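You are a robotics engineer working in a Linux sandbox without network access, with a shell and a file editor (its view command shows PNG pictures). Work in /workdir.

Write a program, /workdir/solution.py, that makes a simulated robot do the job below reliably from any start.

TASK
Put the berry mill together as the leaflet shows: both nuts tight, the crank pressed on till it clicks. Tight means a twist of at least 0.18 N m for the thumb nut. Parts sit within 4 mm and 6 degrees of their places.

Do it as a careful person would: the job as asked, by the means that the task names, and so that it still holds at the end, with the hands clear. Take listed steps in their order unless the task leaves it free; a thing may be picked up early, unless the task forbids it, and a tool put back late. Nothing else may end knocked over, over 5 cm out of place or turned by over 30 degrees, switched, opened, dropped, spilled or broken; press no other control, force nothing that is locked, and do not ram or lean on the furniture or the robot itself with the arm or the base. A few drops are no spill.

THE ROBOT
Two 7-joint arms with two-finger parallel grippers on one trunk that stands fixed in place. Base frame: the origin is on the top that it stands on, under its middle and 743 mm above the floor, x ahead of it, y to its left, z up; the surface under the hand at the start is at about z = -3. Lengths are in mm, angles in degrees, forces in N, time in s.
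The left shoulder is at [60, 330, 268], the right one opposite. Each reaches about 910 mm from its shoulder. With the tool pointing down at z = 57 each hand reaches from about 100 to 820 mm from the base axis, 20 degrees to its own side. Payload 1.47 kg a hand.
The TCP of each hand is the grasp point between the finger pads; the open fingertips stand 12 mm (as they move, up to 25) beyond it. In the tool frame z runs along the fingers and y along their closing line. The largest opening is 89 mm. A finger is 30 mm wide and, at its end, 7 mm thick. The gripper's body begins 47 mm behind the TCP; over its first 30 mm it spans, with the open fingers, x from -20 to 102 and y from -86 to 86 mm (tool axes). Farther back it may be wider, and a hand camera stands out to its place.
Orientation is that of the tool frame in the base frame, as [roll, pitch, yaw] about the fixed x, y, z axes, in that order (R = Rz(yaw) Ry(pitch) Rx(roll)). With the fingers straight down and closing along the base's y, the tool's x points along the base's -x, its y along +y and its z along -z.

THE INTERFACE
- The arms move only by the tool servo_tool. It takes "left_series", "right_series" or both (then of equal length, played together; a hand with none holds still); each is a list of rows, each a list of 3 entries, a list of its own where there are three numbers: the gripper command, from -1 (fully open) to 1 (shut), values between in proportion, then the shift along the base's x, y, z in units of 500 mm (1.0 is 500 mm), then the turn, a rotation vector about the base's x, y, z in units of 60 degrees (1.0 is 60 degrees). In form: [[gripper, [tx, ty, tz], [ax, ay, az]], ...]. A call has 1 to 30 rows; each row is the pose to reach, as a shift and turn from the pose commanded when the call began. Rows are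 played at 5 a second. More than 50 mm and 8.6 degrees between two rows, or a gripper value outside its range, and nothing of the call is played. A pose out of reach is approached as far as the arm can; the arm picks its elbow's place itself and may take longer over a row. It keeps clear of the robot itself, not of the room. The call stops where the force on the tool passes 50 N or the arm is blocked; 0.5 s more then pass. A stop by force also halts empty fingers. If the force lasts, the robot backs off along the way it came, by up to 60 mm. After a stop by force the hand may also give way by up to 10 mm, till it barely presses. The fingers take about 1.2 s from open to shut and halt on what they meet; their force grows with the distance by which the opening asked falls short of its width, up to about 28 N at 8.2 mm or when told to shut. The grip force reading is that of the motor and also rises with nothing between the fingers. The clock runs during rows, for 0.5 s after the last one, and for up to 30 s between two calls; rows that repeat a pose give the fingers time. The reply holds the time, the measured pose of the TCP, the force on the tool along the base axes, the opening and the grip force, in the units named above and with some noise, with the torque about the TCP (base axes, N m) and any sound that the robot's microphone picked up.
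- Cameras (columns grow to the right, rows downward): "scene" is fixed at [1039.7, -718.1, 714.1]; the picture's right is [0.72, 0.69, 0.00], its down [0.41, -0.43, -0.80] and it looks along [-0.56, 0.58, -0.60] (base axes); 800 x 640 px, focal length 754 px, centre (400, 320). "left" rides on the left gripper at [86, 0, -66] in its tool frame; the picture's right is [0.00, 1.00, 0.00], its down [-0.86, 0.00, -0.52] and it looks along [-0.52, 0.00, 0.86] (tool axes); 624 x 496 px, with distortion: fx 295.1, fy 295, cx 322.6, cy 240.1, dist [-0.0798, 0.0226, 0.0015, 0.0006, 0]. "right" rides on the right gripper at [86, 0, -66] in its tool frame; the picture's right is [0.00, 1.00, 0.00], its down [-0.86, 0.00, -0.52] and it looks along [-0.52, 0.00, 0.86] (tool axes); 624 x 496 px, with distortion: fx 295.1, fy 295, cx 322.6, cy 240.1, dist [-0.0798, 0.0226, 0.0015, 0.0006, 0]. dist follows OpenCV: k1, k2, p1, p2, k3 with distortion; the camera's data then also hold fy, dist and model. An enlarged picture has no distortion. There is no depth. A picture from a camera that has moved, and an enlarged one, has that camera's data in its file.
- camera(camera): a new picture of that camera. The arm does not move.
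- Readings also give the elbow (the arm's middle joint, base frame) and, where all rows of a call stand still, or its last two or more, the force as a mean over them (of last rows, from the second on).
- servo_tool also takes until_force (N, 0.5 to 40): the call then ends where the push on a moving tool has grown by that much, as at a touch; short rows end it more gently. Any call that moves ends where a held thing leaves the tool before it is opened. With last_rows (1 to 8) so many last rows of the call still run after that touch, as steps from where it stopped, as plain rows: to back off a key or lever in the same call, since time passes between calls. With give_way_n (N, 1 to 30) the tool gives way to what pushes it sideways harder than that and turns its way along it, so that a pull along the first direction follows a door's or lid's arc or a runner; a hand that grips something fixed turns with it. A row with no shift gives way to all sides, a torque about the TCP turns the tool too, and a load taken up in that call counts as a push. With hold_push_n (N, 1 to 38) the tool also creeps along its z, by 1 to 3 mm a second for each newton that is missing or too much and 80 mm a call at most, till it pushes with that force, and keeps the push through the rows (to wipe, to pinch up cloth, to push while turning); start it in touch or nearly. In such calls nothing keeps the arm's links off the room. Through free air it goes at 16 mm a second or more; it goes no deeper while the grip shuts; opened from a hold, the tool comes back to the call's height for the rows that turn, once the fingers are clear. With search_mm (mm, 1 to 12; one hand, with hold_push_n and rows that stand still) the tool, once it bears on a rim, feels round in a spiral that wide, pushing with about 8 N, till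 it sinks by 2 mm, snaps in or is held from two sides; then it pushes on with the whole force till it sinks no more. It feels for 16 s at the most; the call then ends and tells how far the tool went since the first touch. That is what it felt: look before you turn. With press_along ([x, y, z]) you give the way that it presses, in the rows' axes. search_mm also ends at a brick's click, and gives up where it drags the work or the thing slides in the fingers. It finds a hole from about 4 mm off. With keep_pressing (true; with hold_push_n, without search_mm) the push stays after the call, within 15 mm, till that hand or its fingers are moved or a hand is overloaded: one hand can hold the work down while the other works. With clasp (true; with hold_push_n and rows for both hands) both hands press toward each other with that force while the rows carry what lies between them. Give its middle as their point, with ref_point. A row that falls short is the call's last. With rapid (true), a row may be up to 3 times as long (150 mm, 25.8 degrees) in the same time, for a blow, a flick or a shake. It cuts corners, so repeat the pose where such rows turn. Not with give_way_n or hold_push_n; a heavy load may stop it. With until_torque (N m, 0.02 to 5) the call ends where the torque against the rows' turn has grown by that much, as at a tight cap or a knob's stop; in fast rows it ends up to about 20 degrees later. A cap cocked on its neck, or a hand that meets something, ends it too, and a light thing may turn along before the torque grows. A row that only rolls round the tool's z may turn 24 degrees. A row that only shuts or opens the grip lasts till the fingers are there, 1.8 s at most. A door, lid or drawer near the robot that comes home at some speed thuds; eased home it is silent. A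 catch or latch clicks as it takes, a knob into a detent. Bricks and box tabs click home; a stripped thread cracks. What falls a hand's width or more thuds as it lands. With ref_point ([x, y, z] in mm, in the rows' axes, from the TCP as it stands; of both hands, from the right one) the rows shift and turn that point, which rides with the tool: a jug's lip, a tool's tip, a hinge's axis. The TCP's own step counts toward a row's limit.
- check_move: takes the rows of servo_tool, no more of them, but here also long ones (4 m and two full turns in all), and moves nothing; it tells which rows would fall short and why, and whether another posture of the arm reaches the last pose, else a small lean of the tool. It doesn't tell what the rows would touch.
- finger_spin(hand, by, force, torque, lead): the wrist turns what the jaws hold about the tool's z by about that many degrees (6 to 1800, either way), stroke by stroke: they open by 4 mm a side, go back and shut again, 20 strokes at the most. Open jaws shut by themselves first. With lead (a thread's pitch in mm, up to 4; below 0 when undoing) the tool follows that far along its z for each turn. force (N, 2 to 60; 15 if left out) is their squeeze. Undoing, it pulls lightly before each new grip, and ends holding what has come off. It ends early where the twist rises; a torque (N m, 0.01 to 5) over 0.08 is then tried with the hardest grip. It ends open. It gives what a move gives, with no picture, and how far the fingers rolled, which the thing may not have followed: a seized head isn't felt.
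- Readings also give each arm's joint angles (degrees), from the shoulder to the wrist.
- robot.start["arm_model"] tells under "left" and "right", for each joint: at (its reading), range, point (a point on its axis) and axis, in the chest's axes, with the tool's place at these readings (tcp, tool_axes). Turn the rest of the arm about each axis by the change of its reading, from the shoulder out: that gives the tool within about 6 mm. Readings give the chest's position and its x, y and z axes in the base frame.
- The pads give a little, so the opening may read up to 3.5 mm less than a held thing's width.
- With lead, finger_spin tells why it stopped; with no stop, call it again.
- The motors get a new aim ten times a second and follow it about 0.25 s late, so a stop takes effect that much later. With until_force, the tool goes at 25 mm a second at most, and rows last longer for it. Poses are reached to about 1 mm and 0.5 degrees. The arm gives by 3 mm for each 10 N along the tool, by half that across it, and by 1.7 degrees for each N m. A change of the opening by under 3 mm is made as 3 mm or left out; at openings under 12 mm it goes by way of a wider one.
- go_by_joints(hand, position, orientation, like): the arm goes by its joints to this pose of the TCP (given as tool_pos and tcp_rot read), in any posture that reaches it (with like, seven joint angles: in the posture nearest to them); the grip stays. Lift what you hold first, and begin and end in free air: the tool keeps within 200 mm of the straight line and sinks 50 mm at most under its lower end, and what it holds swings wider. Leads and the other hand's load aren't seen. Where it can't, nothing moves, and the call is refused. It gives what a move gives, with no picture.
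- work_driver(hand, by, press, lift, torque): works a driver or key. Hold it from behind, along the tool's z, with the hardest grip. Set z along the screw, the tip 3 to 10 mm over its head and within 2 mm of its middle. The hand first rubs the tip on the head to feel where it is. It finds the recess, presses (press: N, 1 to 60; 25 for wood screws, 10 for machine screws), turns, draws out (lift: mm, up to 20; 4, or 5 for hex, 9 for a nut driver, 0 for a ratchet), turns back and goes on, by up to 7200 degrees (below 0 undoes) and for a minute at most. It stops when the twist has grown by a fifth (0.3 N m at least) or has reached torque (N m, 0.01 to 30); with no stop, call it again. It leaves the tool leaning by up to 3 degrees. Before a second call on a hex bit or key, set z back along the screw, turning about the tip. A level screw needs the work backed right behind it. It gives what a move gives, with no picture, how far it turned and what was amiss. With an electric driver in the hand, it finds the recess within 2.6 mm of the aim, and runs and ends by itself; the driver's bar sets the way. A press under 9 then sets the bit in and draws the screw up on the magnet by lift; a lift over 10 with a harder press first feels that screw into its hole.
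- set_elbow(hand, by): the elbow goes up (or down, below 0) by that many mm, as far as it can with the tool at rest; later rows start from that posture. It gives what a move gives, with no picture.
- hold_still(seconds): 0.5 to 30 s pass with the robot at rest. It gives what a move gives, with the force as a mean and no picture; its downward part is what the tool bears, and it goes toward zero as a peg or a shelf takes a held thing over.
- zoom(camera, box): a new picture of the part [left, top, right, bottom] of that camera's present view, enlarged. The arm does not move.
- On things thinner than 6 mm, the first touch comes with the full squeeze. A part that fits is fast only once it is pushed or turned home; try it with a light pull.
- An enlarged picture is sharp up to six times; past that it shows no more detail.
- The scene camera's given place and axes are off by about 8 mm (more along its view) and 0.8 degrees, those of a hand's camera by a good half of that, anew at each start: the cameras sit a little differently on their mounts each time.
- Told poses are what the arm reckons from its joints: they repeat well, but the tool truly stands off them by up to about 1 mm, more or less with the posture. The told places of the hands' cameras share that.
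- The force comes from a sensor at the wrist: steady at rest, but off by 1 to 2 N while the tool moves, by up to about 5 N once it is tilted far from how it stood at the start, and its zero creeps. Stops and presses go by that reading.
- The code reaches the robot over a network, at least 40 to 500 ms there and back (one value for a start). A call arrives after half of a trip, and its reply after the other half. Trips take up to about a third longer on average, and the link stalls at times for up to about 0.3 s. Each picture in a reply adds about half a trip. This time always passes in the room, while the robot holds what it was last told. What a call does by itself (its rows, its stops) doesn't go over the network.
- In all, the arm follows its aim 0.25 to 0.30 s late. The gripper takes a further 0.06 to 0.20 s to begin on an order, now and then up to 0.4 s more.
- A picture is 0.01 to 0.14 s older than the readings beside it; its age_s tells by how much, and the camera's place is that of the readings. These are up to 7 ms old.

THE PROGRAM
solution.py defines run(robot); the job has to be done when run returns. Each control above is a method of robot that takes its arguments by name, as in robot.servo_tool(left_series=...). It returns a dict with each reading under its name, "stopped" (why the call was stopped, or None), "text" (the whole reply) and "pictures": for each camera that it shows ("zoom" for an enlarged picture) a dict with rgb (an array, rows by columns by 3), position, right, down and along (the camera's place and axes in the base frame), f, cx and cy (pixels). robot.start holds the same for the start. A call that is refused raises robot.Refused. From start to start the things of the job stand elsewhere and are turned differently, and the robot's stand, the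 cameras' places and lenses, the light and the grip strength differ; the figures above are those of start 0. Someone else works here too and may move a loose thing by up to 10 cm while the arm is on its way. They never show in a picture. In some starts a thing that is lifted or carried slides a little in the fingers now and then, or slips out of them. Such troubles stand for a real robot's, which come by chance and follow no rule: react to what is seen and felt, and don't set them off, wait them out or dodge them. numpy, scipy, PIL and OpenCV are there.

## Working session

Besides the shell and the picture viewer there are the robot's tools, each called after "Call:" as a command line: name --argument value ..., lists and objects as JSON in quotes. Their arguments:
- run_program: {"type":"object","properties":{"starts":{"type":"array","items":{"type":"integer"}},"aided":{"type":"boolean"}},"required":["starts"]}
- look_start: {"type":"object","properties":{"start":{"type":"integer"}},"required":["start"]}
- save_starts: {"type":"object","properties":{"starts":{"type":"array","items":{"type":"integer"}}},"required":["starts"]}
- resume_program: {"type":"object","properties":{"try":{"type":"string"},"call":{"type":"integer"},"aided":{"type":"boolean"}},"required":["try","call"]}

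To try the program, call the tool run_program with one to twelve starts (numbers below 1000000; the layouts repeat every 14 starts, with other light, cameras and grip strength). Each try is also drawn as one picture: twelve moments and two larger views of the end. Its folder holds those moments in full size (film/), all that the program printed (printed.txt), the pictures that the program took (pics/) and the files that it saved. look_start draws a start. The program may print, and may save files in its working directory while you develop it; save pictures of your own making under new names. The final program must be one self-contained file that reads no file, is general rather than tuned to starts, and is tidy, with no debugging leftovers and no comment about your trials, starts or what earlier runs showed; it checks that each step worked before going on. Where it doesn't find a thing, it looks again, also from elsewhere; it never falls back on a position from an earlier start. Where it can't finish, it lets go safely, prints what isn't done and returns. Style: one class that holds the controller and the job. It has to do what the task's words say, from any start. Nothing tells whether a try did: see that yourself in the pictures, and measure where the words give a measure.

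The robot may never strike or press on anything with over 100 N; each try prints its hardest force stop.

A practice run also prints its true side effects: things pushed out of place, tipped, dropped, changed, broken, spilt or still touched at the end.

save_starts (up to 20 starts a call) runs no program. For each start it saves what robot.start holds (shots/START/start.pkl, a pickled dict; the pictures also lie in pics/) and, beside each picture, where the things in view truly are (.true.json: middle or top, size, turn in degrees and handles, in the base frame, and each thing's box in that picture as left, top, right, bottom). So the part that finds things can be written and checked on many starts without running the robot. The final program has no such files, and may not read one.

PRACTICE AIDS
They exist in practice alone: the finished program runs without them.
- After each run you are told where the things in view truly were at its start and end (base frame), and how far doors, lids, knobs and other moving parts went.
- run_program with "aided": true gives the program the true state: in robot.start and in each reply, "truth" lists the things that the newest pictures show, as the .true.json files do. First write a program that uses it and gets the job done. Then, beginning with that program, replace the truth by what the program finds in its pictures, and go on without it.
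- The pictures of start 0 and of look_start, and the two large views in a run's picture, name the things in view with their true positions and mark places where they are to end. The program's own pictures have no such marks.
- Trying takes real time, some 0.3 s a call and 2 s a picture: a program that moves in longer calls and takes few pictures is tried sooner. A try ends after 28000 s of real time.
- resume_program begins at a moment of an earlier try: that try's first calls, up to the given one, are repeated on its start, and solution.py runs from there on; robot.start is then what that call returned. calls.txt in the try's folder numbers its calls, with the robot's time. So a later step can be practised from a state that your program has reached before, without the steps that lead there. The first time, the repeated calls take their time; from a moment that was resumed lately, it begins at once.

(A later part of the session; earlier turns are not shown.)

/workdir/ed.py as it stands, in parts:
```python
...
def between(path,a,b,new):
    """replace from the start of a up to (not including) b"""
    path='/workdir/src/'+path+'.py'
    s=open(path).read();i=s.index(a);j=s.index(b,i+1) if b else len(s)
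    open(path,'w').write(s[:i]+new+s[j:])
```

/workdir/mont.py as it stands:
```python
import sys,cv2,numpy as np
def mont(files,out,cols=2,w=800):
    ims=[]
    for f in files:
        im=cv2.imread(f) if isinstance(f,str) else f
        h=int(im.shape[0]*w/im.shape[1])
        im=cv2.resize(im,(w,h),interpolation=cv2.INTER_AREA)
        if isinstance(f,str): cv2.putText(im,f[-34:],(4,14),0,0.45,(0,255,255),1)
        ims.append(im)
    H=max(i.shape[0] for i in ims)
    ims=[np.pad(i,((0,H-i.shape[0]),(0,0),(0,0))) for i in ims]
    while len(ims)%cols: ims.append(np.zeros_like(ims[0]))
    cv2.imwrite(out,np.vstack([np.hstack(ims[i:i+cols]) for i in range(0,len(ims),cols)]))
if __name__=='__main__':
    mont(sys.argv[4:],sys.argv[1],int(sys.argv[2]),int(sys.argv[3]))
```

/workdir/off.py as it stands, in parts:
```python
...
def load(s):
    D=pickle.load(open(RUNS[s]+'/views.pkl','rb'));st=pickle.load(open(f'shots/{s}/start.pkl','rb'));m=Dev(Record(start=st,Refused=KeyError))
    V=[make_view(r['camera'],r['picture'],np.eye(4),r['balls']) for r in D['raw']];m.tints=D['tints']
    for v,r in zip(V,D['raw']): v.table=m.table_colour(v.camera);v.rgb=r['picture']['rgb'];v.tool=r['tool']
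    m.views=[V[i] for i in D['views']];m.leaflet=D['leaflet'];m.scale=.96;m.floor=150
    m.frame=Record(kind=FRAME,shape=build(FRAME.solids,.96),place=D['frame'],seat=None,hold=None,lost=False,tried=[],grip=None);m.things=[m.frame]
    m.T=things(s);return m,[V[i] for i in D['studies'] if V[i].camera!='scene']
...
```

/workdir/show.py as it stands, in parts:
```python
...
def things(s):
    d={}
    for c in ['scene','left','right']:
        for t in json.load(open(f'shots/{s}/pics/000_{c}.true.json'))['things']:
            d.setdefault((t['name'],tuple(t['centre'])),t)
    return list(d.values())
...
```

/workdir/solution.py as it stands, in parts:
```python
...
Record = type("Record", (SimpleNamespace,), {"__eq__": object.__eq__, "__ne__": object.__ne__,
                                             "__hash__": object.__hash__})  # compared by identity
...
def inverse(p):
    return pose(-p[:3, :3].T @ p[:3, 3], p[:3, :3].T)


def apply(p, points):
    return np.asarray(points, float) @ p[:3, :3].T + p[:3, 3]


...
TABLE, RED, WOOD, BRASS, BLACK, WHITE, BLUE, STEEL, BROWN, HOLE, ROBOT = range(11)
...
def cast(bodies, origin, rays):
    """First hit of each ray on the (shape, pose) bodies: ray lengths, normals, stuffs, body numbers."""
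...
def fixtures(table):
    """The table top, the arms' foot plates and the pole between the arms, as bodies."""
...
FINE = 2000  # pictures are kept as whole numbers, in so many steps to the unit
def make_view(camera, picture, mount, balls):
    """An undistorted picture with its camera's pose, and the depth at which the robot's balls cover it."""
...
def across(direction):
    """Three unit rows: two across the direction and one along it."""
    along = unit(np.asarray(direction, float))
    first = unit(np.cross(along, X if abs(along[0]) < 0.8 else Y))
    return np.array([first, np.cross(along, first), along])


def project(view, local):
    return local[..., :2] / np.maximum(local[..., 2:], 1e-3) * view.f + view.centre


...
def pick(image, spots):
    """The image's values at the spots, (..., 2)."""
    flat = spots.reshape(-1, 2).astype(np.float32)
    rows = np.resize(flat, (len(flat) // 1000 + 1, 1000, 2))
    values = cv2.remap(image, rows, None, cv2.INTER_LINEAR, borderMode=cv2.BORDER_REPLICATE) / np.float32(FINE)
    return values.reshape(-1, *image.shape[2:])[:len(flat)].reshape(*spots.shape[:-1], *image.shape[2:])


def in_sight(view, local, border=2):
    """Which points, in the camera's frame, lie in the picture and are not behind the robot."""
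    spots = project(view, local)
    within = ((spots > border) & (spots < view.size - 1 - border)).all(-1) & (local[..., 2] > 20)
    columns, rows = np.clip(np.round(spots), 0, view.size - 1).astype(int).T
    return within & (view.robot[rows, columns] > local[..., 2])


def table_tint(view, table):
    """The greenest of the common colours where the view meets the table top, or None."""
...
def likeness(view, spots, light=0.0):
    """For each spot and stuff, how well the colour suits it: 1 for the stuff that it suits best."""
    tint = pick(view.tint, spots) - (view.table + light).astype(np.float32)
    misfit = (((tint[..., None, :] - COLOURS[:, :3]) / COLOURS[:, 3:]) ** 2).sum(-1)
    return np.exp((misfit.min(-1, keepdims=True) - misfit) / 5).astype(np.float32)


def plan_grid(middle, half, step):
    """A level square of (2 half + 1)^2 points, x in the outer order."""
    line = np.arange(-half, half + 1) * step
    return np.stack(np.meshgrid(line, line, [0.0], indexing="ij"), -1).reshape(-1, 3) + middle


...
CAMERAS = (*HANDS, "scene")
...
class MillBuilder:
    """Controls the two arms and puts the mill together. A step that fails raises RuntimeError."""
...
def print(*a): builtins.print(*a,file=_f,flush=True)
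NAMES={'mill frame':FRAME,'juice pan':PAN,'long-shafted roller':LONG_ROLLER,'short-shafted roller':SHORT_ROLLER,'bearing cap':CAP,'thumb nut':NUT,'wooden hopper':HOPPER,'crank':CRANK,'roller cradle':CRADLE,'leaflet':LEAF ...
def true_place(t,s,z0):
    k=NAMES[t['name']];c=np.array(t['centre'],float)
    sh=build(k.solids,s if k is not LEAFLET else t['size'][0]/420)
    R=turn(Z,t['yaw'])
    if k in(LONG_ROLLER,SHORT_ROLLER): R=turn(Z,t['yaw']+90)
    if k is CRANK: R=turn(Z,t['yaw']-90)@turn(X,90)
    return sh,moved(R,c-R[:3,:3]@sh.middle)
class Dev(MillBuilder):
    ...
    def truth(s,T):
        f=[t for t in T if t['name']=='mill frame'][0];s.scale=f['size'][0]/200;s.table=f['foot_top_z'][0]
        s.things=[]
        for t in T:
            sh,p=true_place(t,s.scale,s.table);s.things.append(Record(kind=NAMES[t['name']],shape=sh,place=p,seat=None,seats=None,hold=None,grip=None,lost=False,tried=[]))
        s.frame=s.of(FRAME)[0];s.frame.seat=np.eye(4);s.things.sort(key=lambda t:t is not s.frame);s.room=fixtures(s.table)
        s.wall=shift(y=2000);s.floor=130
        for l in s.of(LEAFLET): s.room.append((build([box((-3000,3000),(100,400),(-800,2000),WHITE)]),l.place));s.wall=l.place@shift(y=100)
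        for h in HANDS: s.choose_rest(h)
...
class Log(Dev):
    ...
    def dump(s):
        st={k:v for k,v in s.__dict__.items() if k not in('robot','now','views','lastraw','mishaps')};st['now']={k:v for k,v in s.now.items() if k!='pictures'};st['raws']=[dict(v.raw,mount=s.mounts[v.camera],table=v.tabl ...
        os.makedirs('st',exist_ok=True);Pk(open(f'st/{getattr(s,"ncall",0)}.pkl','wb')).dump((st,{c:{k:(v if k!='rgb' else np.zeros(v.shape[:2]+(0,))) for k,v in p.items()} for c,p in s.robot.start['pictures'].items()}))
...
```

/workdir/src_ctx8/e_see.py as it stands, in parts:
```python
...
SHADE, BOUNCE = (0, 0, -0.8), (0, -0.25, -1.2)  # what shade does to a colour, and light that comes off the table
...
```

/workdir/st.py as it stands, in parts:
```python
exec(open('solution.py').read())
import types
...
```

```bash
cd /workdir && ls shots | wc -l; ls shots/148 shots/148/pics; grep -l "COLOURS\|tint" t*.py | head -20 | tr '\n' ' '; cat src/c_parts.py | sed -n 1,110p | cut -c1-140
```

```text
54
shots/148:
pics
start.pkl

shots/148/pics:
000_left.json
000_left.png
000_left.true.json
000_right.json
000_right.png
000_right.true.json
000_scene.json
000_scene.png
000_scene.true.json
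t11.py t12.py t17.py t21.py t61.py t8.py t9.py # ------------------------------------------------------------------ parts
# Sizes are those of a mill with a 200 mm base; the common scale is measured at run time.
# The frame's x runs along the shafts toward the crank, and the pan enters from its -y.

USUAL_SCALE = 0.96
POST_HEIGHT = 121.4
FRAME_MARKS = [box((-40, 40), (60.5, 68), (12.5, 23), BROWN), box((-80, -76), (-33.8, -13.7), (85.5, 121), RED)]


def frame_solids():
    solids = []
    for side in (-1, 1):
        wall = (48 * side, 76 * side)
        solids += [box(wall, (-58, 58), (12.5, 93.6), RED), rod(2, (62 * side, 0), 3, POST_HEIGHT, 141.5, STEEL, 12)]
        solids += [box(wall, span, (93.6, POST_HEIGHT), RED) for span in ((-58, -27.5), (-13.9, 13.9), (27.5, 58))]
        solids += [box((76 * side, 80 * side), (-13.7, 33.8), (85.5, 121), RED),
                   box((-48, 48), (43 * side, 58 * side), (82.4, 99), RED),
                   box((-48, 48), (55 * side, 58 * side), (99, 109.2), RED)]
    return solids + [box((-100, 100), (-75, 75), (0, 12.5), BROWN)] + FRAME_MARKS


def rounded(half_x, half_y, radius):
    angle = np.radians([90 * quarter + step for quarter in range(4) for step in (0, 45, 90)])
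    signs = np.repeat([(1, 1), (-1, 1), (-1, -1), (1, -1)], 3, axis=0)
    return signs * (half_x - radius, half_y - radius) + radius * np.c_[np.cos(angle), np.sin(angle)]


def pan_solids():
    outer, inner = rounded(45, 65, 7), rounded(42.5, 62.5, 4.5)
    walls = [prism([outer[i], outer[i - 1], inner[i - 1], inner[i]], 2, 0, 35, WHITE, True)
             for i in range(len(outer))]
    return walls + [prism(inner, 2, 0, 2.5, WHITE, True), box((-6.5, 6.5), (-91, -65), (16, 33), BLUE)]


def roller_solids(shaft_end, centre=(0, 0)):
    return [rod(0, centre, 18.2, -45.1, 45.1, WOOD), rod(0, centre, 5.5, -74, shaft_end, STEEL, 12)]


def cap_solids():
    legs = [box((-12.4, 12.4), (16.1 * side, 25.9 * side), (0, 14.8), BRASS) for side in (-1, 1)]
    return legs + [box((-13.85, 13.85), (-35.65, 35.65), (14.8, 26.5), BRASS), rod(2, (0, 0), 3.6, 14.78, 26.52, BLACK, 12)]


def nut_solids():
    return [rod(2, (0, 0), 12.25, 3, 15, BLACK), rod(2, (0, 0), 9, 0, 3, BLACK),
            rod(2, (0, 0), 4.1, -0.02, 15.02, HOLE, 12)]


def hopper_solids():
    solids = []
    for s in (-1, 1):
        solids += [prism([(-51.3, 24.9), (51.3, 24.9), (86, 89.5), (-86, 89.5)], 0, 38 * s, 46 * s, WOOD),
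                   prism([(44.4 * s, 24.9), (51.3 * s, 24.9), (86 * s, 89.5), (77.6 * s, 89.5)], 0, -38, 38, WOOD),
                   box((-46, 46), (44.4 * s, 52.8 * s), (0, 24.9), WOOD)]
    return solids


def crank_solids():
    return [rod(0, (0, 0), 10.8, 0.3, 27, RED), box((17.3, 27), (-5.4, 5.4), (-70.3, -9), RED),
            rod(0, (0, -63.4), 10.8, 27.3, 85.3, WOOD)]


def cradle_solids():
    return [box((-50, 50), (-65, 65), (0, 7.8), BROWN)]


def leaflet_solids():
    return [prism([(-96, 0), (-92, 0), (49, 265), (45, 265)], 0, -210, 210, WHITE),
            box((-210, 210), (-92, 96), (0, 2), WHITE)]


def grips(centres, closing, approach, width, depths, tilts, cost=0.0, low=False):
    """Ways to hold a part: the fingertips pass each centre by a depth, tilted about the closing line.
    A low part is held by the pads' lower corners, which keeps tilted fingers off the table."""
    closing, approach = unit(np.array(closing, float)), unit(np.array(approach, float))
    found = []
    for centre, depth, tilt, side in itertools.product(centres, depths, tilts, (1, -1)):
        along = turn(closing, tilt)[:3, :3] @ approach
        tips = np.array(centre) + depth * along - 12 * low * (approach - (approach @ along) * along)
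        found.append(Record(rotation=np.c_[np.cross(side * closing, along), side * closing, along], width=width,
                            tips=tips, cost=cost + (depths[0] - depth) / 8))
    return found


def kind(name, solids, grips=(), pinches=(), faces=((-Z, 0),), twins=(0,), seats=(), way=(), feel=4.0,
         search=0.0, after=(), play=(3.3, 3.3, 0.7, 0.3, 0.3, 4.5), marks=()):
    """A kind of thing.

    grips, pinches: ways to hold it for fitting, and further ways that serve to move it or turn it over.
    faces: the sides that it can lie on, each with the number of flips that it needs before fitting.
    twins: turns about its z that leave it the same.
    seats, way: its places in the frame, and the offsets by which it comes there.
    feel, search: how far past the way's end the hand feels for the seat, and with what push it gropes for it.
    after: moves in the tool's frame that the hand must be able to make there.
    play: how far it may be off its seat, along and about the seat's axes.
    marks: the solids that tell it from itself turned about.
    """
    return Record(name=name, solids=solids, grips=list(grips), pinches=list(grips) + list(pinches), faces=faces,
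                  twins=twins, seats=list(seats), way=list(way), feel=feel, search=search, after=list(after),
                  play=np.array(play), marks=marks)


def roller(name, shaft_end, slot, drop, **more):
    return kind(name, roller_solids(shaft_end), grips([(0, 0, 0)], Y, -Z, 38, (7,), FAN[:5]),
                grips([(0, 0, 0)], Y, -Z, 38, (5,), FAN[5:])
                + grips([(x, 0, 0) for x in (-20, 0, 20)], Y, -Z, 38, (2,), FAN[:5], 1.5),
                seats=[shift(0, slot, 99.6)], way=[(0, 0, 85), (0, 0, 45), (0, 0, drop)], feel=0.0, **more)


FAN = (0, 15, -15, 30, -30, 45, -45)
```

Call:
save_starts --starts '[160,161,162,163,164,165,166,167,168,169,170,171,172,173,174,175,176,177,178,179]'

```text
shots/160: start.pkl, pics/000_scene.true.json, pics/000_right.true.json, pics/000_left.true.json
shots/161: start.pkl, pics/000_scene.true.json, pics/000_right.true.json, pics/000_left.true.json
shots/162: start.pkl, pics/000_scene.true.json, pics/000_right.true.json, pics/000_left.true.json
shots/163: start.pkl, pics/000_scene.true.json, pics/000_right.true.json, pics/000_left.true.json
shots/164: start.pkl, pics/000_scene.true.json, pics/000_right.true.json, pics/000_left.true.json
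shots/165: start.pkl, pics/000_scene.true.json, pics/000_right.true.json, pics/000_left.true.json
shots/166: start.pkl, pics/000_scene.true.json, pics/000_right.true.json, pics/000_left.true.json
shots/167: start.pkl, pics/000_scene.true.json, pics/000_right.true.json, pics/000_left.true.json
shots/168: start.pkl, pics/000_scene.true.json, pics/000_right.true.json, pics/000_left.true.json
shots/169: start.pkl, pics/000_scene.true.json, pics/000_right.true.json, pics/000_left.true.json
shots/170: start.pkl, pics/000_scene.true.json, pics/000_right.true.json, pics/000_left.true.json
shots/171: start.pkl, pics/000_scene.true.json, pics/000_right.true.json, pics/000_left.true.json
shots/172: start.pkl, pics/000_scene.true.json, pics/000_right.true.json, pics/000_left.true.json
shots/173: start.pkl, pics/000_scene.true.json, pics/000_right.true.json, pics/000_left.true.json
shots/174: start.pkl, pics/000_scene.true.json, pics/000_right.true.json, pics/000_left.true.json
shots/175: start.pkl, pics/000_scene.true.json, pics/000_right.true.json, pics/000_left.true.json
shots/176: start.pkl, pics/000_scene.true.json, pics/000_right.true.json, pics/000_left.true.json
shots/177: start.pkl, pics/000_scene.true.json, pics/000_right.true.json, pics/000_left.true.json
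shots/178: start.pkl, pics/000_scene.true.json, pics/000_right.true.json, pics/000_left.true.json
shots/179: start.pkl, pics/000_scene.true.json, pics/000_right.true.json, pics/000_left.true.json
```

Call:
save_starts --starts '[180,181,182,183,184,185,186,187,188,189,190,191,192,193,194,195,196,197,198,199]'

```text
shots/180: start.pkl, pics/000_scene.true.json, pics/000_right.true.json, pics/000_left.true.json
shots/181: start.pkl, pics/000_scene.true.json, pics/000_right.true.json, pics/000_left.true.json
shots/182: start.pkl, pics/000_scene.true.json, pics/000_right.true.json, pics/000_left.true.json
shots/183: start.pkl, pics/000_scene.true.json, pics/000_right.true.json, pics/000_left.true.json
shots/184: start.pkl, pics/000_scene.true.json, pics/000_right.true.json, pics/000_left.true.json
shots/185: start.pkl, pics/000_scene.true.json, pics/000_right.true.json, pics/000_left.true.json
shots/186: start.pkl, pics/000_scene.true.json, pics/000_right.true.json, pics/000_left.true.json
shots/187: start.pkl, pics/000_scene.true.json, pics/000_right.true.json, pics/000_left.true.json
shots/188: start.pkl, pics/000_scene.true.json, pics/000_right.true.json, pics/000_left.true.json
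shots/189: start.pkl, pics/000_scene.true.json, pics/000_right.true.json, pics/000_left.true.json
shots/190: start.pkl, pics/000_scene.true.json, pics/000_right.true.json, pics/000_left.true.json
shots/191: start.pkl, pics/000_scene.true.json, pics/000_right.true.json, pics/000_left.true.json
shots/192: start.pkl, pics/000_scene.true.json, pics/000_right.true.json, pics/000_left.true.json
shots/193: start.pkl, pics/000_scene.true.json, pics/000_right.true.json, pics/000_left.true.json
shots/194: start.pkl, pics/000_scene.true.json, pics/000_right.true.json, pics/000_left.true.json
shots/195: start.pkl, pics/000_scene.true.json, pics/000_right.true.json, pics/000_left.true.json
shots/196: start.pkl, pics/000_scene.true.json, pics/000_right.true.json, pics/000_left.true.json
shots/197: start.pkl, pics/000_scene.true.json, pics/000_right.true.json, pics/000_left.true.json
shots/198: start.pkl, pics/000_scene.true.json, pics/000_right.true.json, pics/000_left.true.json
shots/199: start.pkl, pics/000_scene.true.json, pics/000_right.true.json, pics/000_left.true.json
```

```bash
cd /workdir && export OMP_NUM_THREADS=1 OPENBLAS_NUM_THREADS=1 && cat show.py | head -20; cat t21.py | head -50
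```

```text
import json,sys,pickle
def things(s):
    d={}
    for c in ['scene','left','right']:
        for t in json.load(open(f'shots/{s}/pics/000_{c}.true.json'))['things']:
            d.setdefault((t['name'],tuple(t['centre'])),t)
    return list(d.values())
if __name__=='__main__':
  for s in sys.argv[1:]:
    st=pickle.load(open(f'shots/{s}/start.pkl','rb'))
    print('---',s,st['left_tool_pos'],st['right_tool_pos'],st['pictures']['scene']['position'],st['pictures']['left']['f'],st['pictures']['scene']['f'])
    print('; '.join(f"{t['name'][:6]} {[int(x) for x in t['centre']]} {int(t['size'][0])} {int(t['yaw'])} {t['tilt']}" for t in things(s)))
exec(open('off.py').read())
from mont import mont
ims=[]
for s in map(int,sys.argv[1:]):
    m=ready(s);m.find_room()
    for t in m.T:
        k=NAMES[t['name']]
        if k not in(NUT,FRAME,LEAFLET): m.add(k,true_place(t,m.scale,0)[1])
    for t in m.T:
      if t['name']=='thumb nut':
        sh,p=true_place(t,m.scale,0);out=[];V=[v for v in m.views if agreement(v,sh,p,m.scenery())[1]>.9 and v.camera!='scene']
        V.sort(key=lambda v:np.linalg.norm(v.place[:3,3]-p[:3,3]))
        for v in V[:3]:
            q,sup=refine([v],sh,p,(4,4,.5,.1,.1,.1),m.scenery(),(4,3,2));a=agreement(v,sh,q)[0];c=project(v,apply(inverse(v.place),apply(q,(8,0,15))))
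            out.append((round(sup,2),round(float(a),2),(pick(v.tint,c[None])[0]-v.table).round(2).tolist()))
            im=cv2.getRectSubPix(v.rgb[...,::-1].copy(),(50,40),tuple(map(float,c)));im=cv2.resize(im,(200,160));cv2.putText(im,f'{s} {sup:.2f} {a:.2f}',(2,15),0,.5,(0,255,255),1);ims.append(im)
        print(s,[(float(a),b,np.round(c,2).tolist()) for a,b,c in out])
mont(ims,'v/a.png',6,200)
```

```bash
cd /workdir && export OMP_NUM_THREADS=1 OPENBLAS_NUM_THREADS=1 && cat > col.py <<'E'
exec(open('solution.py').read())
import json,sys,glob
from show import things
print=builtins.print
out=pickle.load(open('col.pkl','rb')) if os.path.exists('col.pkl') else {}
for s in sorted(int(d[6:]) for d in glob.glob('shots/*')):
    if s in out: continue
    st=pickle.load(open(f'shots/{s}/start.pkl','rb'));T=things(s);F=[t for t in T if t['name']=='mill frame']
    if not F: continue
    sc=F[0]['size'][0]/200;tab=F[0]['foot_top_z'][0];out[s]=[]
    m=MillBuilder(type('R',(),dict(start=st,Refused=Exception)))
    bodies=[true_place(t,sc,tab) for t in T]
    for c in CAMERAS:
        p=dict(st['pictures'][c]);K=np.array([[p['f'],0,p['cx']],[0,p.get('fy',p['f']),p['cy']],[0,0,1]]);dist=np.array(p.get('dist',[0]*5),float)
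        p['rgb']=cv2.undistort(p['rgb'],K,dist);v=make_view(c,p,np.eye(4),m.first_figure);v.table=table_tint(v,tab)
        if v.table is None: continue
        out[s].append((c,'table',TABLE,999,v.table,v.table*0))
        for t in json.load(open(f'shots/{s}/pics/000_{c}.true.json'))['things']:
            if t['name'] not in NAMES or t['name']=='leaflet': continue
            sh,pl=true_place(t,sc,tab);loc=apply(inverse(v.place)@pl,sh.corners)
            q=cv2.projectPoints(loc,np.zeros(3),np.zeros(3),K,dist)[0][:,0];b=np.array(t['box'],float)
            d0,d1=b[:2]-q.min(0),b[2:]-q.max(0)
            if np.abs(d0-d1).max()>max(12,.25*(b[2]-b[0])): continue
            off=(d0+d1)/2
            o=v.place[:3,3];mid=apply(pl,sh.middle);rays=plan_grid((0,0,0),30,sh.radius/28)@across(mid-o)+mid-o
            oth=[x for x,tt in zip(bodies,T) if tt['centre']!=t['centre']]
            depth,n,stuff,own=cast([(sh,pl)]+oth+fixtures(tab)[1:],o,rays)
            local=rays@v.place[:3,:3];ok=in_sight(v,local*.9)&(own==0)
            px=sh.radius/28*v.f/np.linalg.norm(mid-o)
            for k in np.unique(stuff[ok]):
                mk=ndimage.binary_erosion((ok&(stuff==k)).reshape(61,61),iterations=int(np.ceil(2.5/px))).ravel()
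                if mk.sum()*px*px>12:
                    ti=pick(v.tint,project(v,local[mk])+off)-v.table
                    out[s].append((c,NAMES[t['name']].name,int(k),mk.sum()*px*px,np.median(ti,0),np.subtract(*np.percentile(ti,(84,16),0))/2))
pickle.dump(out,open('col.pkl','wb'))
from collections import defaultdict
G=defaultdict(list)
for s,L in out.items():
    for c,n,k,a,t,sp in L: G[n.split()[-1],k].append(np.r_[t,sp])
np.set_printoptions(precision=2,suppress=True)
for (n,k),v in sorted(G.items(),key=lambda x:x[0][1]):
    v=np.array(v)
    if len(v)>15: print(k,n,len(v),*[np.percentile(v[:,i],(1,10,50,90,99)) for i in range(3)],np.median(v[:,3:],0))
E
python col.py
```

```text
Traceback (most recent call last):
  File "/workdir/col.py", line 21, in <module>
    q=cv2.projectPoints(loc,np.zeros(3),np.zeros(3),K,dist)[0][:,0];b=np.array(t['box'],float)
                                                                               ~^^^^^^^
KeyError: 'box'
```

```bash
cd /workdir && export OMP_NUM_THREADS=1 OPENBLAS_NUM_THREADS=1 && python -c "
import json;print(json.load(open('shots/148/pics/000_scene.true.json'))['things'][0].keys())"; sed -i "s/t\['box'\]/next(x for k,x in t.items() if 'box' in k)/" col.py; python col.py
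```

```text
dict_keys(['name', 'centre', 'size', 'yaw', 'tilt', 'foot_top_z', 'box'])Traceback (most recent call last):
  File "/workdir/col.py", line 21, in <module>
    q=cv2.projectPoints(loc,np.zeros(3),np.zeros(3),K,dist)[0][:,0];b=np.array(next(x for k,x in t.items() if 'box' in k),float)
                                                                               ~~~~^^^^^^^^^^^^^^^^^^^^^^^^^^^^^^^^^^^^^^
StopIteration
```

```bash
cd /workdir && export OMP_NUM_THREADS=1 OPENBLAS_NUM_THREADS=1 && sed -i "s/or t\['name'\]=='leaflet': continue/or t['name']=='leaflet' or 'box' not in t: continue/" col.py; python col.py
```

```text
Traceback (most recent call last):
  File "/workdir/col.py", line 39, in <module>
    for c,n,k,a,t,sp in L: G[n.split()[-1],k].append(np.r_[t,sp])
        ^^^^^^^^^^^^
ValueError: too many values to unpack (expected 6)
```

```bash
cd /workdir && export OMP_NUM_THREADS=1 OPENBLAS_NUM_THREADS=1 && rm col.pkl; python col.py
```

```text
0 table 282 [-0.23 -0.16 -0.09 -0.02  0.05] [-0.36 -0.32 -0.24 -0.16 -0.1 ] [4.3  4.44 4.65 4.87 5.01] [0. 0. 0.]
1 frame 196 [0.55 0.63 0.81 0.98 1.17] [-0.41 -0.3  -0.01  0.19  0.34] [-1.33 -1.08 -0.85 -0.5  -0.19] [0.12 0.09 0.36]
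1 crank 182 [0.55 0.65 0.76 0.91 1.06] [-0.25 -0.1   0.11  0.29  0.38] [-1.06 -0.82 -0.52 -0.32 -0.08] [0.07 0.04 0.2 ]
2 crank 177 [0.22 0.29 0.35 0.42 0.47] [-0.43 -0.31 -0.18 -0.05  0.02] [-0.34 -0.16  0.07  0.27  0.4 ] [0.01 0.01 0.14]
2 hopper 143 [0.25 0.29 0.37 0.44 0.48] [-0.53 -0.37 -0.21 -0.12 -0.03] [-0.62 -0.48 -0.19  0.03  0.21] [0.04 0.04 0.26]
2 roller 292 [0.26 0.28 0.34 0.4  0.45] [-0.38 -0.32 -0.17 -0.08  0.01] [-0.32 -0.03  0.14  0.3   0.39] [0.01 0.02 0.09]
3 cap 372 [0.08 0.24 0.33 0.41 0.49] [-1.23 -0.91 -0.62 -0.39 -0.18] [-0.74 -0.53 -0.21  0.26  0.57] [0.02 0.05 0.07]
4 nut 385 [0.04 0.06 0.09 0.13 0.14] [0.1  0.14 0.19 0.25 0.28] [-1.38 -1.14 -0.82 -0.44 -0.19] [0.01 0.02 0.19]
5 pan 182 [0.07 0.1  0.13 0.17 0.19] [0.01 0.05 0.1  0.16 0.2 ] [-0.13  0.16  0.36  0.55  0.64] [0.01 0.02 0.24]
6 pan 132 [-0.25 -0.14 -0.05  0.01  0.04] [0.05 0.43 0.52 0.61 0.68] [-0.96 -0.64 -0.23  0.01  0.24] [0.02 0.01 0.18]
7 roller 126 [-0.    0.08  0.12  0.17  0.2 ] [-0.01  0.06  0.15  0.22  0.26] [-0.35 -0.1   0.41  0.65  0.74] [0.01 0.02 0.1 ]
8 frame 197 [0.01 0.24 0.28 0.33 0.37] [-0.16 -0.12 -0.03  0.04  0.08] [-0.73 -0.56 -0.34 -0.17 -0.01] [0.01 0.02 0.18]
8 cradle 128 [0.21 0.24 0.29 0.34 0.38] [-0.2  -0.11 -0.03  0.05  0.1 ] [-0.69 -0.54 -0.38 -0.19 -0.04] [0.02 0.03 0.14]
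```

```bash
cd /workdir && export OMP_NUM_THREADS=1 OPENBLAS_NUM_THREADS=1 && cat > t63.py <<'E'
exec(open('solution.py').read())
print=builtins.print
out=pickle.load(open('col.pkl','rb'))
from collections import defaultdict
G=defaultdict(list)
np.set_printoptions(precision=2,suppress=True)
for s,L in out.items():
    for c,n,k,a,t,sp in L:
        if n=='table' or a<60: continue
        v=Record(tint=np.int16(np.tile(t*FINE,(3,3,1))),table=np.zeros(3));l=likeness(v,np.ones((1,2)))[0]
        G[n.split()[-1],k].append((float(l[k]),s,c[0],int(a),t,int(l.argmax())))
for (n,k),v in sorted(G.items(),key=lambda x:x[0][1]):
    v.sort(key=lambda x:x[0])
    print(k,n,len(v),np.percentile([x[0] for x in v],(2,5,10,25)),' | '.join(f'{x[0]:.2f} {x[1]}{x[2]} {x[4]}>{x[5]}' for x in v[:4]))
E
python t63.py
```

```text
1 frame 196 [1. 1. 1. 1.] 1.00 0l [ 0.64  0.1  -0.45]>1 | 1.00 0s [ 0.81  0.08 -0.78]>1 | 1.00 1s [ 0.84  0.19 -0.95]>1 | 1.00 2l [ 0.68 -0.28 -0.84]>1
1 crank 121 [1. 1. 1. 1.] 1.00 0r [ 0.88 -0.02 -0.78]>1 | 1.00 0s [ 0.8  -0.05 -0.75]>1 | 1.00 1l [ 1.01 -0.03 -0.8 ]>1 | 1.00 1r [ 0.99  0.16 -0.58]>1
2 crank 153 [0.6  0.69 0.9  1.  ] 0.13 186s [ 0.36 -0.57  0.22]>3 | 0.47 186r [ 0.3  -0.43  0.21]>3 | 0.48 186l [ 0.3  -0.43  0.09]>3 | 0.60 18l [ 0.39 -0.39 -0.35]>3
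2 hopper 142 [0.19 0.42 0.62 1.  ] 0.03 1000r [ 0.38 -0.67 -0.38]>3 | 0.16 1000s [ 0.32 -0.53 -0.48]>3 | 0.18 148r [ 0.31 -0.51 -0.5 ]>3 | 0.19 180r [ 0.41 -0.53 -0.18]>3
2 roller 290 [0.77 0.83 0.95 1.  ] 0.45 151s [ 0.33 -0.45  0.22]>3 | 0.49 151s [ 0.34 -0.44  0.15]>3 | 0.65 157s [ 0.31 -0.39  0.05]>3 | 0.69 157s [ 0.31 -0.38  0.06]>3
3 cap 371 [0.9 1.  1.  1. ] 0.10 13l [0.07 0.02 0.46]>5 | 0.11 8l [0.05 0.   0.56]>7 | 0.23 27l [ 0.1  -0.06  0.51]>5 | 0.48 21l [ 0.05 -0.12  0.82]>5
4 nut 76 [0.59 0.69 0.77 0.91] 0.42 191l [0.14 0.25 0.01]>7 | 0.57 27l [ 0.13  0.22 -0.13]>7 | 0.61 13l [ 0.11  0.17 -0.23]>7 | 0.62 163l [ 0.11  0.28 -0.05]>7
5 pan 182 [0.8  0.87 0.9  0.99] 0.74 140l [0.09 0.19 0.24]>7 | 0.76 140r [0.1  0.19 0.24]>7 | 0.77 28l [0.06 0.06 0.23]>7 | 0.79 140s [0.1 0.2 0.4]>7
6 pan 24 [1. 1. 1. 1.] 1.00 2l [ 0.03  0.41 -0.24]>6 | 1.00 4r [-0.01  0.41  0.1 ]>6 | 1.00 13r [-0.14  0.46 -0.98]>6 | 1.00 18s [-0.06  0.45 -0.05]>6
7 roller 20 [0.9  0.94 0.95 0.98] 0.88 183s [0.14 0.11 0.34]>5 | 0.94 7l [0.15 0.14 0.33]>5 | 0.95 183l [0.14 0.13 0.45]>5 | 0.96 7l [0.15 0.15 0.46]>5
8 frame 197 [0.91 1.   1.   1.  ] 0.00 15r [ 0.    0.02 -0.04]>0 | 0.00 13l [ 0.    0.   -0.24]>0 | 0.01 27l [ 0.01  0.   -0.31]>0 | 0.75 186s [ 0.35 -0.14 -0.23]>2
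8 cradle 125 [0.88 1.   1.   1.  ] 0.68 151s [ 0.26 -0.23 -0.39]>2 | 0.80 28s [ 0.21 -0.2  -0.49]>3 | 0.80 148s [ 0.29 -0.2  -0.46]>2 | 0.97 1000s [ 0.24 -0.16 -0.19]>2
```

```bash
cd /workdir && export OMP_NUM_THREADS=1 OPENBLAS_NUM_THREADS=1 && cat > t64.py <<'E'
import json,cv2,numpy as np
from mont import mont
ims=[]
for s,n in((13,'bearing cap'),(8,'bearing cap'),(27,'bearing cap'),(21,'bearing cap'),(191,'thumb nut')):
    im=cv2.imread(f'shots/{s}/pics/000_left.png')
    for t in json.load(open(f'shots/{s}/pics/000_left.true.json'))['things']:
        if t['name']==n and 'box' in t:
            b=t['box'];ims.append(cv2.resize(cv2.getRectSubPix(im,(100,80),((b[0]+b[2])/2,(b[1]+b[3])/2)),(200,160)))
mont(ims,'v/a.png',5,200)
E
python t64.py
```

```text
(no output)
```

View /workdir/v/a.png

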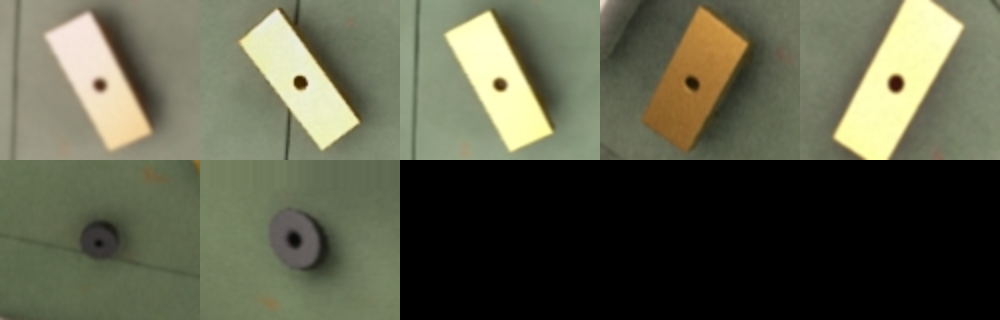

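```bash
cd /workdir && sed -n 1,75p src/b_solid.py; sed -n 110,170p src/c_parts.py
```

```text
# ----------------------------------------------------------------- solids

TABLE, RED, WOOD, BRASS, BLACK, WHITE, BLUE, STEEL, BROWN, HOLE, ROBOT = range(11)


def prism(outline, axis, low, high, stuff, smooth=False):
    """A convex outline (in the two axes that follow `axis`) drawn out from low to high."""
    outline = np.asarray(outline, float)
    ends = [np.c_[np.full(len(outline), level), outline] for level in (low, high)]
    return Record(corners=np.roll(np.vstack(ends), axis, axis=1), stuff=stuff, smooth=smooth)


def box(x, y, z, stuff):
    return prism([(x[0], y[0]), (x[1], y[0]), (x[1], y[1]), (x[0], y[1])], 2, z[0], z[1], stuff)


def circle(radius, centre=(0, 0), sides=20):
    angle = np.arange(sides) * 2 * np.pi / sides
    return np.c_[np.cos(angle), np.sin(angle)] * radius * (1 + 3.3 / sides ** 2) + centre


def rod(axis, centre, radius, low, high, stuff, sides=20):
    return prism(circle(radius, centre, sides), axis, low, high, stuff, smooth=True)


def build(solids, scale=1.0):
    """Gathers convex solids into the arrays that ray casting and edge finding need."""
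    corners, normals, levels, first, stuff, edges, faces, smooth = ([] for _ in range(8))
    for solid in solids:
        points = solid.corners * scale
        count, base, face = len(points) // 2, len(corners), len(normals)
        first.append(face)
        spans = [(i, (i + 1) % count, i + count) for i in range(count)]
        spans += [(o, o + count // 3, o + 2 * count // 3) for o in (0, count)]
        for a, b, c in spans:
            normal = unit(np.cross(points[b] - points[a], points[c] - points[a]))
            normal *= np.sign(normal @ (points[a] - points.mean(0)))
            normals.append(normal)
            levels.append(normal @ points[a])
            stuff.append(solid.stuff)
        for i in range(count):
            a, b = base + i, base + (i + 1) % count
            edges += [(a, b), (a + count, b + count), (a, a + count)]
            faces += [(face + i, face + count), (face + i, face + count + 1),
                      (face + i, face + (i - 1) % count)]
            smooth += [False, False, solid.smooth]
        corners.extend(points)
    corners = np.array(corners)
    lows, highs = (np.array([end(solid.corners, 0) for solid in solids]) * scale for end in (np.min, np.max))
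    middle = (corners.min(0) + corners.max(0)) / 2
    return Record(corners=corners, normals=np.array(normals), levels=np.array(levels),
                  first=np.array(first), stuff=np.array(stuff), edges=np.array(edges),
                  faces=np.array(faces), smooth=np.array(smooth), lows=lows, highs=highs, middle=middle,
                  radius=np.linalg.norm(corners - middle, axis=1).max())


def cast(bodies, origin, rays):
    """First hit of each ray on the (shape, pose) bodies: ray lengths, normals, stuffs, body numbers."""
    depth, normal = np.full(len(rays), 1e6), np.zeros((len(rays), 3))
    stuff, owner = np.full(len(rays), TABLE), np.full(len(rays), -1)
    for number, (shape, place) in enumerate(bodies):
        start, ways = apply(inverse(place), origin), rays @ place[:3, :3]
        aside = np.linalg.norm(np.cross(unit(ways), shape.middle - start), axis=1)
        near = np.flatnonzero(aside < shape.radius)
        if not len(near):
            continue
        slope = (ways[near] @ shape.normals.T).astype(np.float32)
        slope[slope == 0] = 1e-12
        reach = (shape.levels - shape.normals @ start).astype(np.float32) / slope
        entering = np.where(slope < 0, reach, np.float32(-1e6))
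        enter = np.maximum.reduceat(entering, shape.first, axis=1)
        leave = np.minimum.reduceat(np.where(slope > 0, reach, np.float32(1e6)), shape.first, axis=1)
        enter = np.where((enter < leave) & (enter > 0), enter, np.float32(1e6)).min(1)
        closer = enter < depth[near]
        face = (entering[closer] == enter[closer, None]).argmax(1)
FAN = (0, 15, -15, 30, -30, 45, -45)
FAR = (30, -30, 45, -45, 60, -60, 70, -70)
ROUND = range(-180, 180, 15)
LEAN = np.array([0, -34.7, -64.6])
SLOPE = unit(np.array([0, 89.5, -33.2]))
STROKE = 170.0
FRAME = kind("frame", frame_solids(), grips([(x, 0, POST_HEIGHT) for x in (-64, 64)], X, -Z, 32, (32,), FAN[:5]),
             marks=FRAME_MARKS)
PAN = kind("pan", pan_solids(), grips([(0, -83, 24)], X, -Z, 13, (8, 4), (0, 10, 20, 30, 40, 50, -15, -30)),
           grips([(0, -83, 24)], X, -Z, 13, (6,), ROUND, 0.5) + grips([(0, -83, 24.5)], Z, Y, 17, (6,), ROUND, 0.5)
           + grips([(0, -80, 24)], X, Z, 13, (4,), FAR, 0.5, True)
           + grips([(x, y, 27) for x in (-43.7, 43.7) for y in (0, -35, 35)], X, -Z, 2.5, (10,), FAN, 2)
           + grips([(0, 63.7, 27)], Y, -Z, 2.5, (10,), FAN, 2),
           faces=((-Z, 0), (Y, 1), (Z, 2), (X, 2), (-X, 2)), seats=[shift(0, -4.5, 12.5)],
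           way=[(0, -130, 80), (0, -130, 22), (0, -65, 22), (0, -30, 5), (0, 0, 5)], marks=pan_solids()[-1:])
SHORT_ROLLER = roller("short roller", 74, 21, 15, twins=(0, 180))
LONG_ROLLER = roller("long roller", 104, -21, 21, marks=[rod(0, (0, 0), 5.5, 80, 104, STEEL, 12)])
CAP = kind("cap", cap_solids(),
           grips([(0, 0, 21)], X, -Z, 28, (4, 0), FAN) + grips([(0, 0, 21)], Y, -Z, 72, (4, 0), FAN[:5], 1),
           grips([(0, 0, 19)], X, -Z, 28, (3,), ROUND, 0.5) + grips([(0, 0, 20)], Y, -Z, 72, (4, 0), ROUND, 1)
           + grips([(0, 0, 20)], Y, Z, 72, (1,), FAR, 1, True),
           faces=((-Z, 0), (X, 1), (-X, 1), (Z, 2)), twins=(0, 180),
           seats=[shift(x, 0, 106.6) for x in (-62, 62)], way=[(0, 0, 85), (0, 0, 40), (0, 0, 0)], search=8)
NUT = kind("nut", nut_solids(), grips([(0, 0, 9)], X, -Z, 25.4, (5.5,), (0,)),
           [grip for side in (Z, -Z) for grip in grips([(0, 0, 9)], X, side, 25.4, (1,), FAR, low=True)]
           + grips([(0, 0, 9)], X, -Z, 25.4, (3,), ROUND, 0.5),
           faces=((-Z, 0), (Y, 1), (Z, 2)), twins=range(0, 360, 30),
           seats=[shift(x, 0, 133.1) for x in (-62, 62)], way=[(0, 0, 70), (0, 0, 30), (0, 0, 9)], search=6,
           after=[turn(Z, share * STROKE) for share in (0.3, 0.65, 1, 0.5, 0)], play=(3.3, 3.3, 9, 0.3, 0.3, 30))
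HOPPER = kind("hopper", hopper_solids(),
              grips([(42, 0, 78)], X, -Z, 8, (14,), FAN)
              + grips([(42, y, 78) for y in (-40, 40)], X, -Z, 8, (14,), FAN, 1.5)
              + grips([(0, 76, 78.5)], np.cross(X, LEAN), LEAN, 7, (14,), FAN, 1.5),
              grips([(42, 0, 36)], X, Z, 8, (14,), ROUND, 0.5) + grips([(0, 48.6, 10)], Y, Z, 8.4, (8,), ROUND, 1.5)
              + grips([(0, 79, 84)], np.cross(X, LEAN), LEAN, 7, (8,), FAR, 1.5),
              faces=((-Z, 0), (X, 1), (SLOPE, 1), (Z, 2)), twins=(0, 180),
              seats=[shift(0, 0, 100.3)], way=[(0, 0, 90), (0, 0, 50), (0, 0, 0)], search=5)
CRANK = kind("crank", crank_solids(),
             [grip for side in (Y, -Y) for grip in grips([(48, 0, -63.4)], Z, side, 22, (7, 4), FAN, low=True)],
             [grip for side in (Y, -Y) for grip in grips([(22.1, 0, -36)], X, side, 9.7, (4,), (0, *FAR), 0.5, True)
              + grips([(51.3, 0, -63.4)], X, side, 68.7, (4,), (0, *FAR), 1, True)],
             faces=((Y, 0), (-Y, 0)), seats=[shift(82, -21, 99.6) @ turn(X, angle) for angle in range(-90, 91, 15)],
             way=[(60, 0, 60), (45, 0, 0), (28, 0, 0), (0, 0, 0)], search=5, play=(13, 0.7, 0.7, 20, 9, 5))
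FULL_CRADLE = kind("rollers", roller_solids(104, (-34.3, 26.8)) + roller_solids(74, (38, 26.8)) + cradle_solids(),
                   marks=[rod(0, (-34.3, 26.8), 5.5, 80, 104, STEEL, 12)])
CRADLE = kind("cradle", cradle_solids(), twins=(0, 180))
IN_CRADLE = [(CRADLE, np.eye(4)), (LONG_ROLLER, shift(0, -34.3, 26.8)), (SHORT_ROLLER, shift(0, 38, 26.8))]
LEAFLET = kind("leaflet", leaflet_solids())
STEPS = [(PAN, PAN.seats), (SHORT_ROLLER, SHORT_ROLLER.seats), (LONG_ROLLER, LONG_ROLLER.seats),
         (CAP, CAP.seats[:1]), (CAP, CAP.seats[1:]), (NUT, NUT.seats[:1]), (NUT, NUT.seats[1:]),
         (HOPPER, HOPPER.seats), (CRANK, CRANK.seats)]
WORK_SPACE = [box((-135, 190), (-100, 100), (0, 100), ROBOT), box((-65, 65), (-280, 0), (0, 100), ROBOT)]
PRINTED = {44: (-107, 85), 120: (-154, -51, 51, 154), 196: (-154, -51, 51, 154)}  # its pictures, by height
```

```bash
cd /workdir && export OMP_NUM_THREADS=1 OPENBLAS_NUM_THREADS=1 && grep -n "class Record" -A6 src/a_head.py && python - <<'E'
from ed import *
between('e_see','COLOURS = np.array([','SHADE, BOUNCE','''COLOURS = np.array([
    (0.00, 0.00, -0.05, 0.03, 0.035, 0.45), (0.82, -0.03, -0.80, 0.19, 0.25, 0.55),
    (0.35, -0.22, -0.02, 0.07, 0.13, 0.42), (0.32, -0.60, -0.15, 0.09, 0.26, 0.50),
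    (0.09, 0.18, -0.82, 0.05, 0.08, 0.40), (0.125, 0.10, 0.35, 0.04, 0.08, 0.35),
    (-0.07, 0.49, -0.25, 0.09, 0.12, 0.45), (0.10, 0.13, 0.20, 0.05, 0.07, 0.60),
    (0.29, -0.04, -0.36, 0.055, 0.09, 0.30), (0.09, 0.18, -0.85, 0.05, 0.08, 0.45)], np.float32)
''')
E
sed -n 1,14p src/e_see.py | cut -c1-100; cat ed.py
```

```text
# ------------------------------------------------------------------ seeing

# The stuffs' colours against the table's, as log(R/G), log(B/G), log(brightness): middles, then spr
COLOURS = np.array([
    (0.00, 0.00, -0.05, 0.03, 0.035, 0.45), (0.82, -0.03, -0.80, 0.19, 0.25, 0.55),
    (0.34, -0.21, 0.00, 0.07, 0.11, 0.40), (0.31, -0.58, -0.15, 0.09, 0.25, 0.50),
    (0.09, 0.17, -0.85, 0.05, 0.08, 0.35), (0.125, 0.09, 0.35, 0.04, 0.08, 0.35),
    (-0.08, 0.46, -0.25, 0.09, 0.11, 0.45), (0.10, 0.13, 0.20, 0.05, 0.07, 0.60),
    (0.29, -0.05, -0.36, 0.055, 0.09, 0.30), (0.09, 0.17, -0.85, 0.05, 0.08, 0.45)], np.float32)
SHADE, BOUNCE = (0, 0, -0.8), (0, -0.25, -1.2)  # what shade does to a colour, and light that comes 
WIDE_REACHES = (16, 12, 8, 6, 4, 3, 2)
FINE = 2000  # pictures are kept as whole numbers, in so many steps to the unit


def sub(path,a,b,count=1):
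    path='/workdir/src/'+path+'.py'
    s=open(path).read()
    assert s.count(a)>=1,(path,a)
    open(path,'w').write(s.replace(a,b,count))
def between(path,a,b,new):
    """replace from the start of a up to (not including) b"""
    path='/workdir/src/'+path+'.py'
    s=open(path).read();i=s.index(a);j=s.index(b,i+1) if b else len(s)
    open(path,'w').write(s[:i]+new+s[j:])
```

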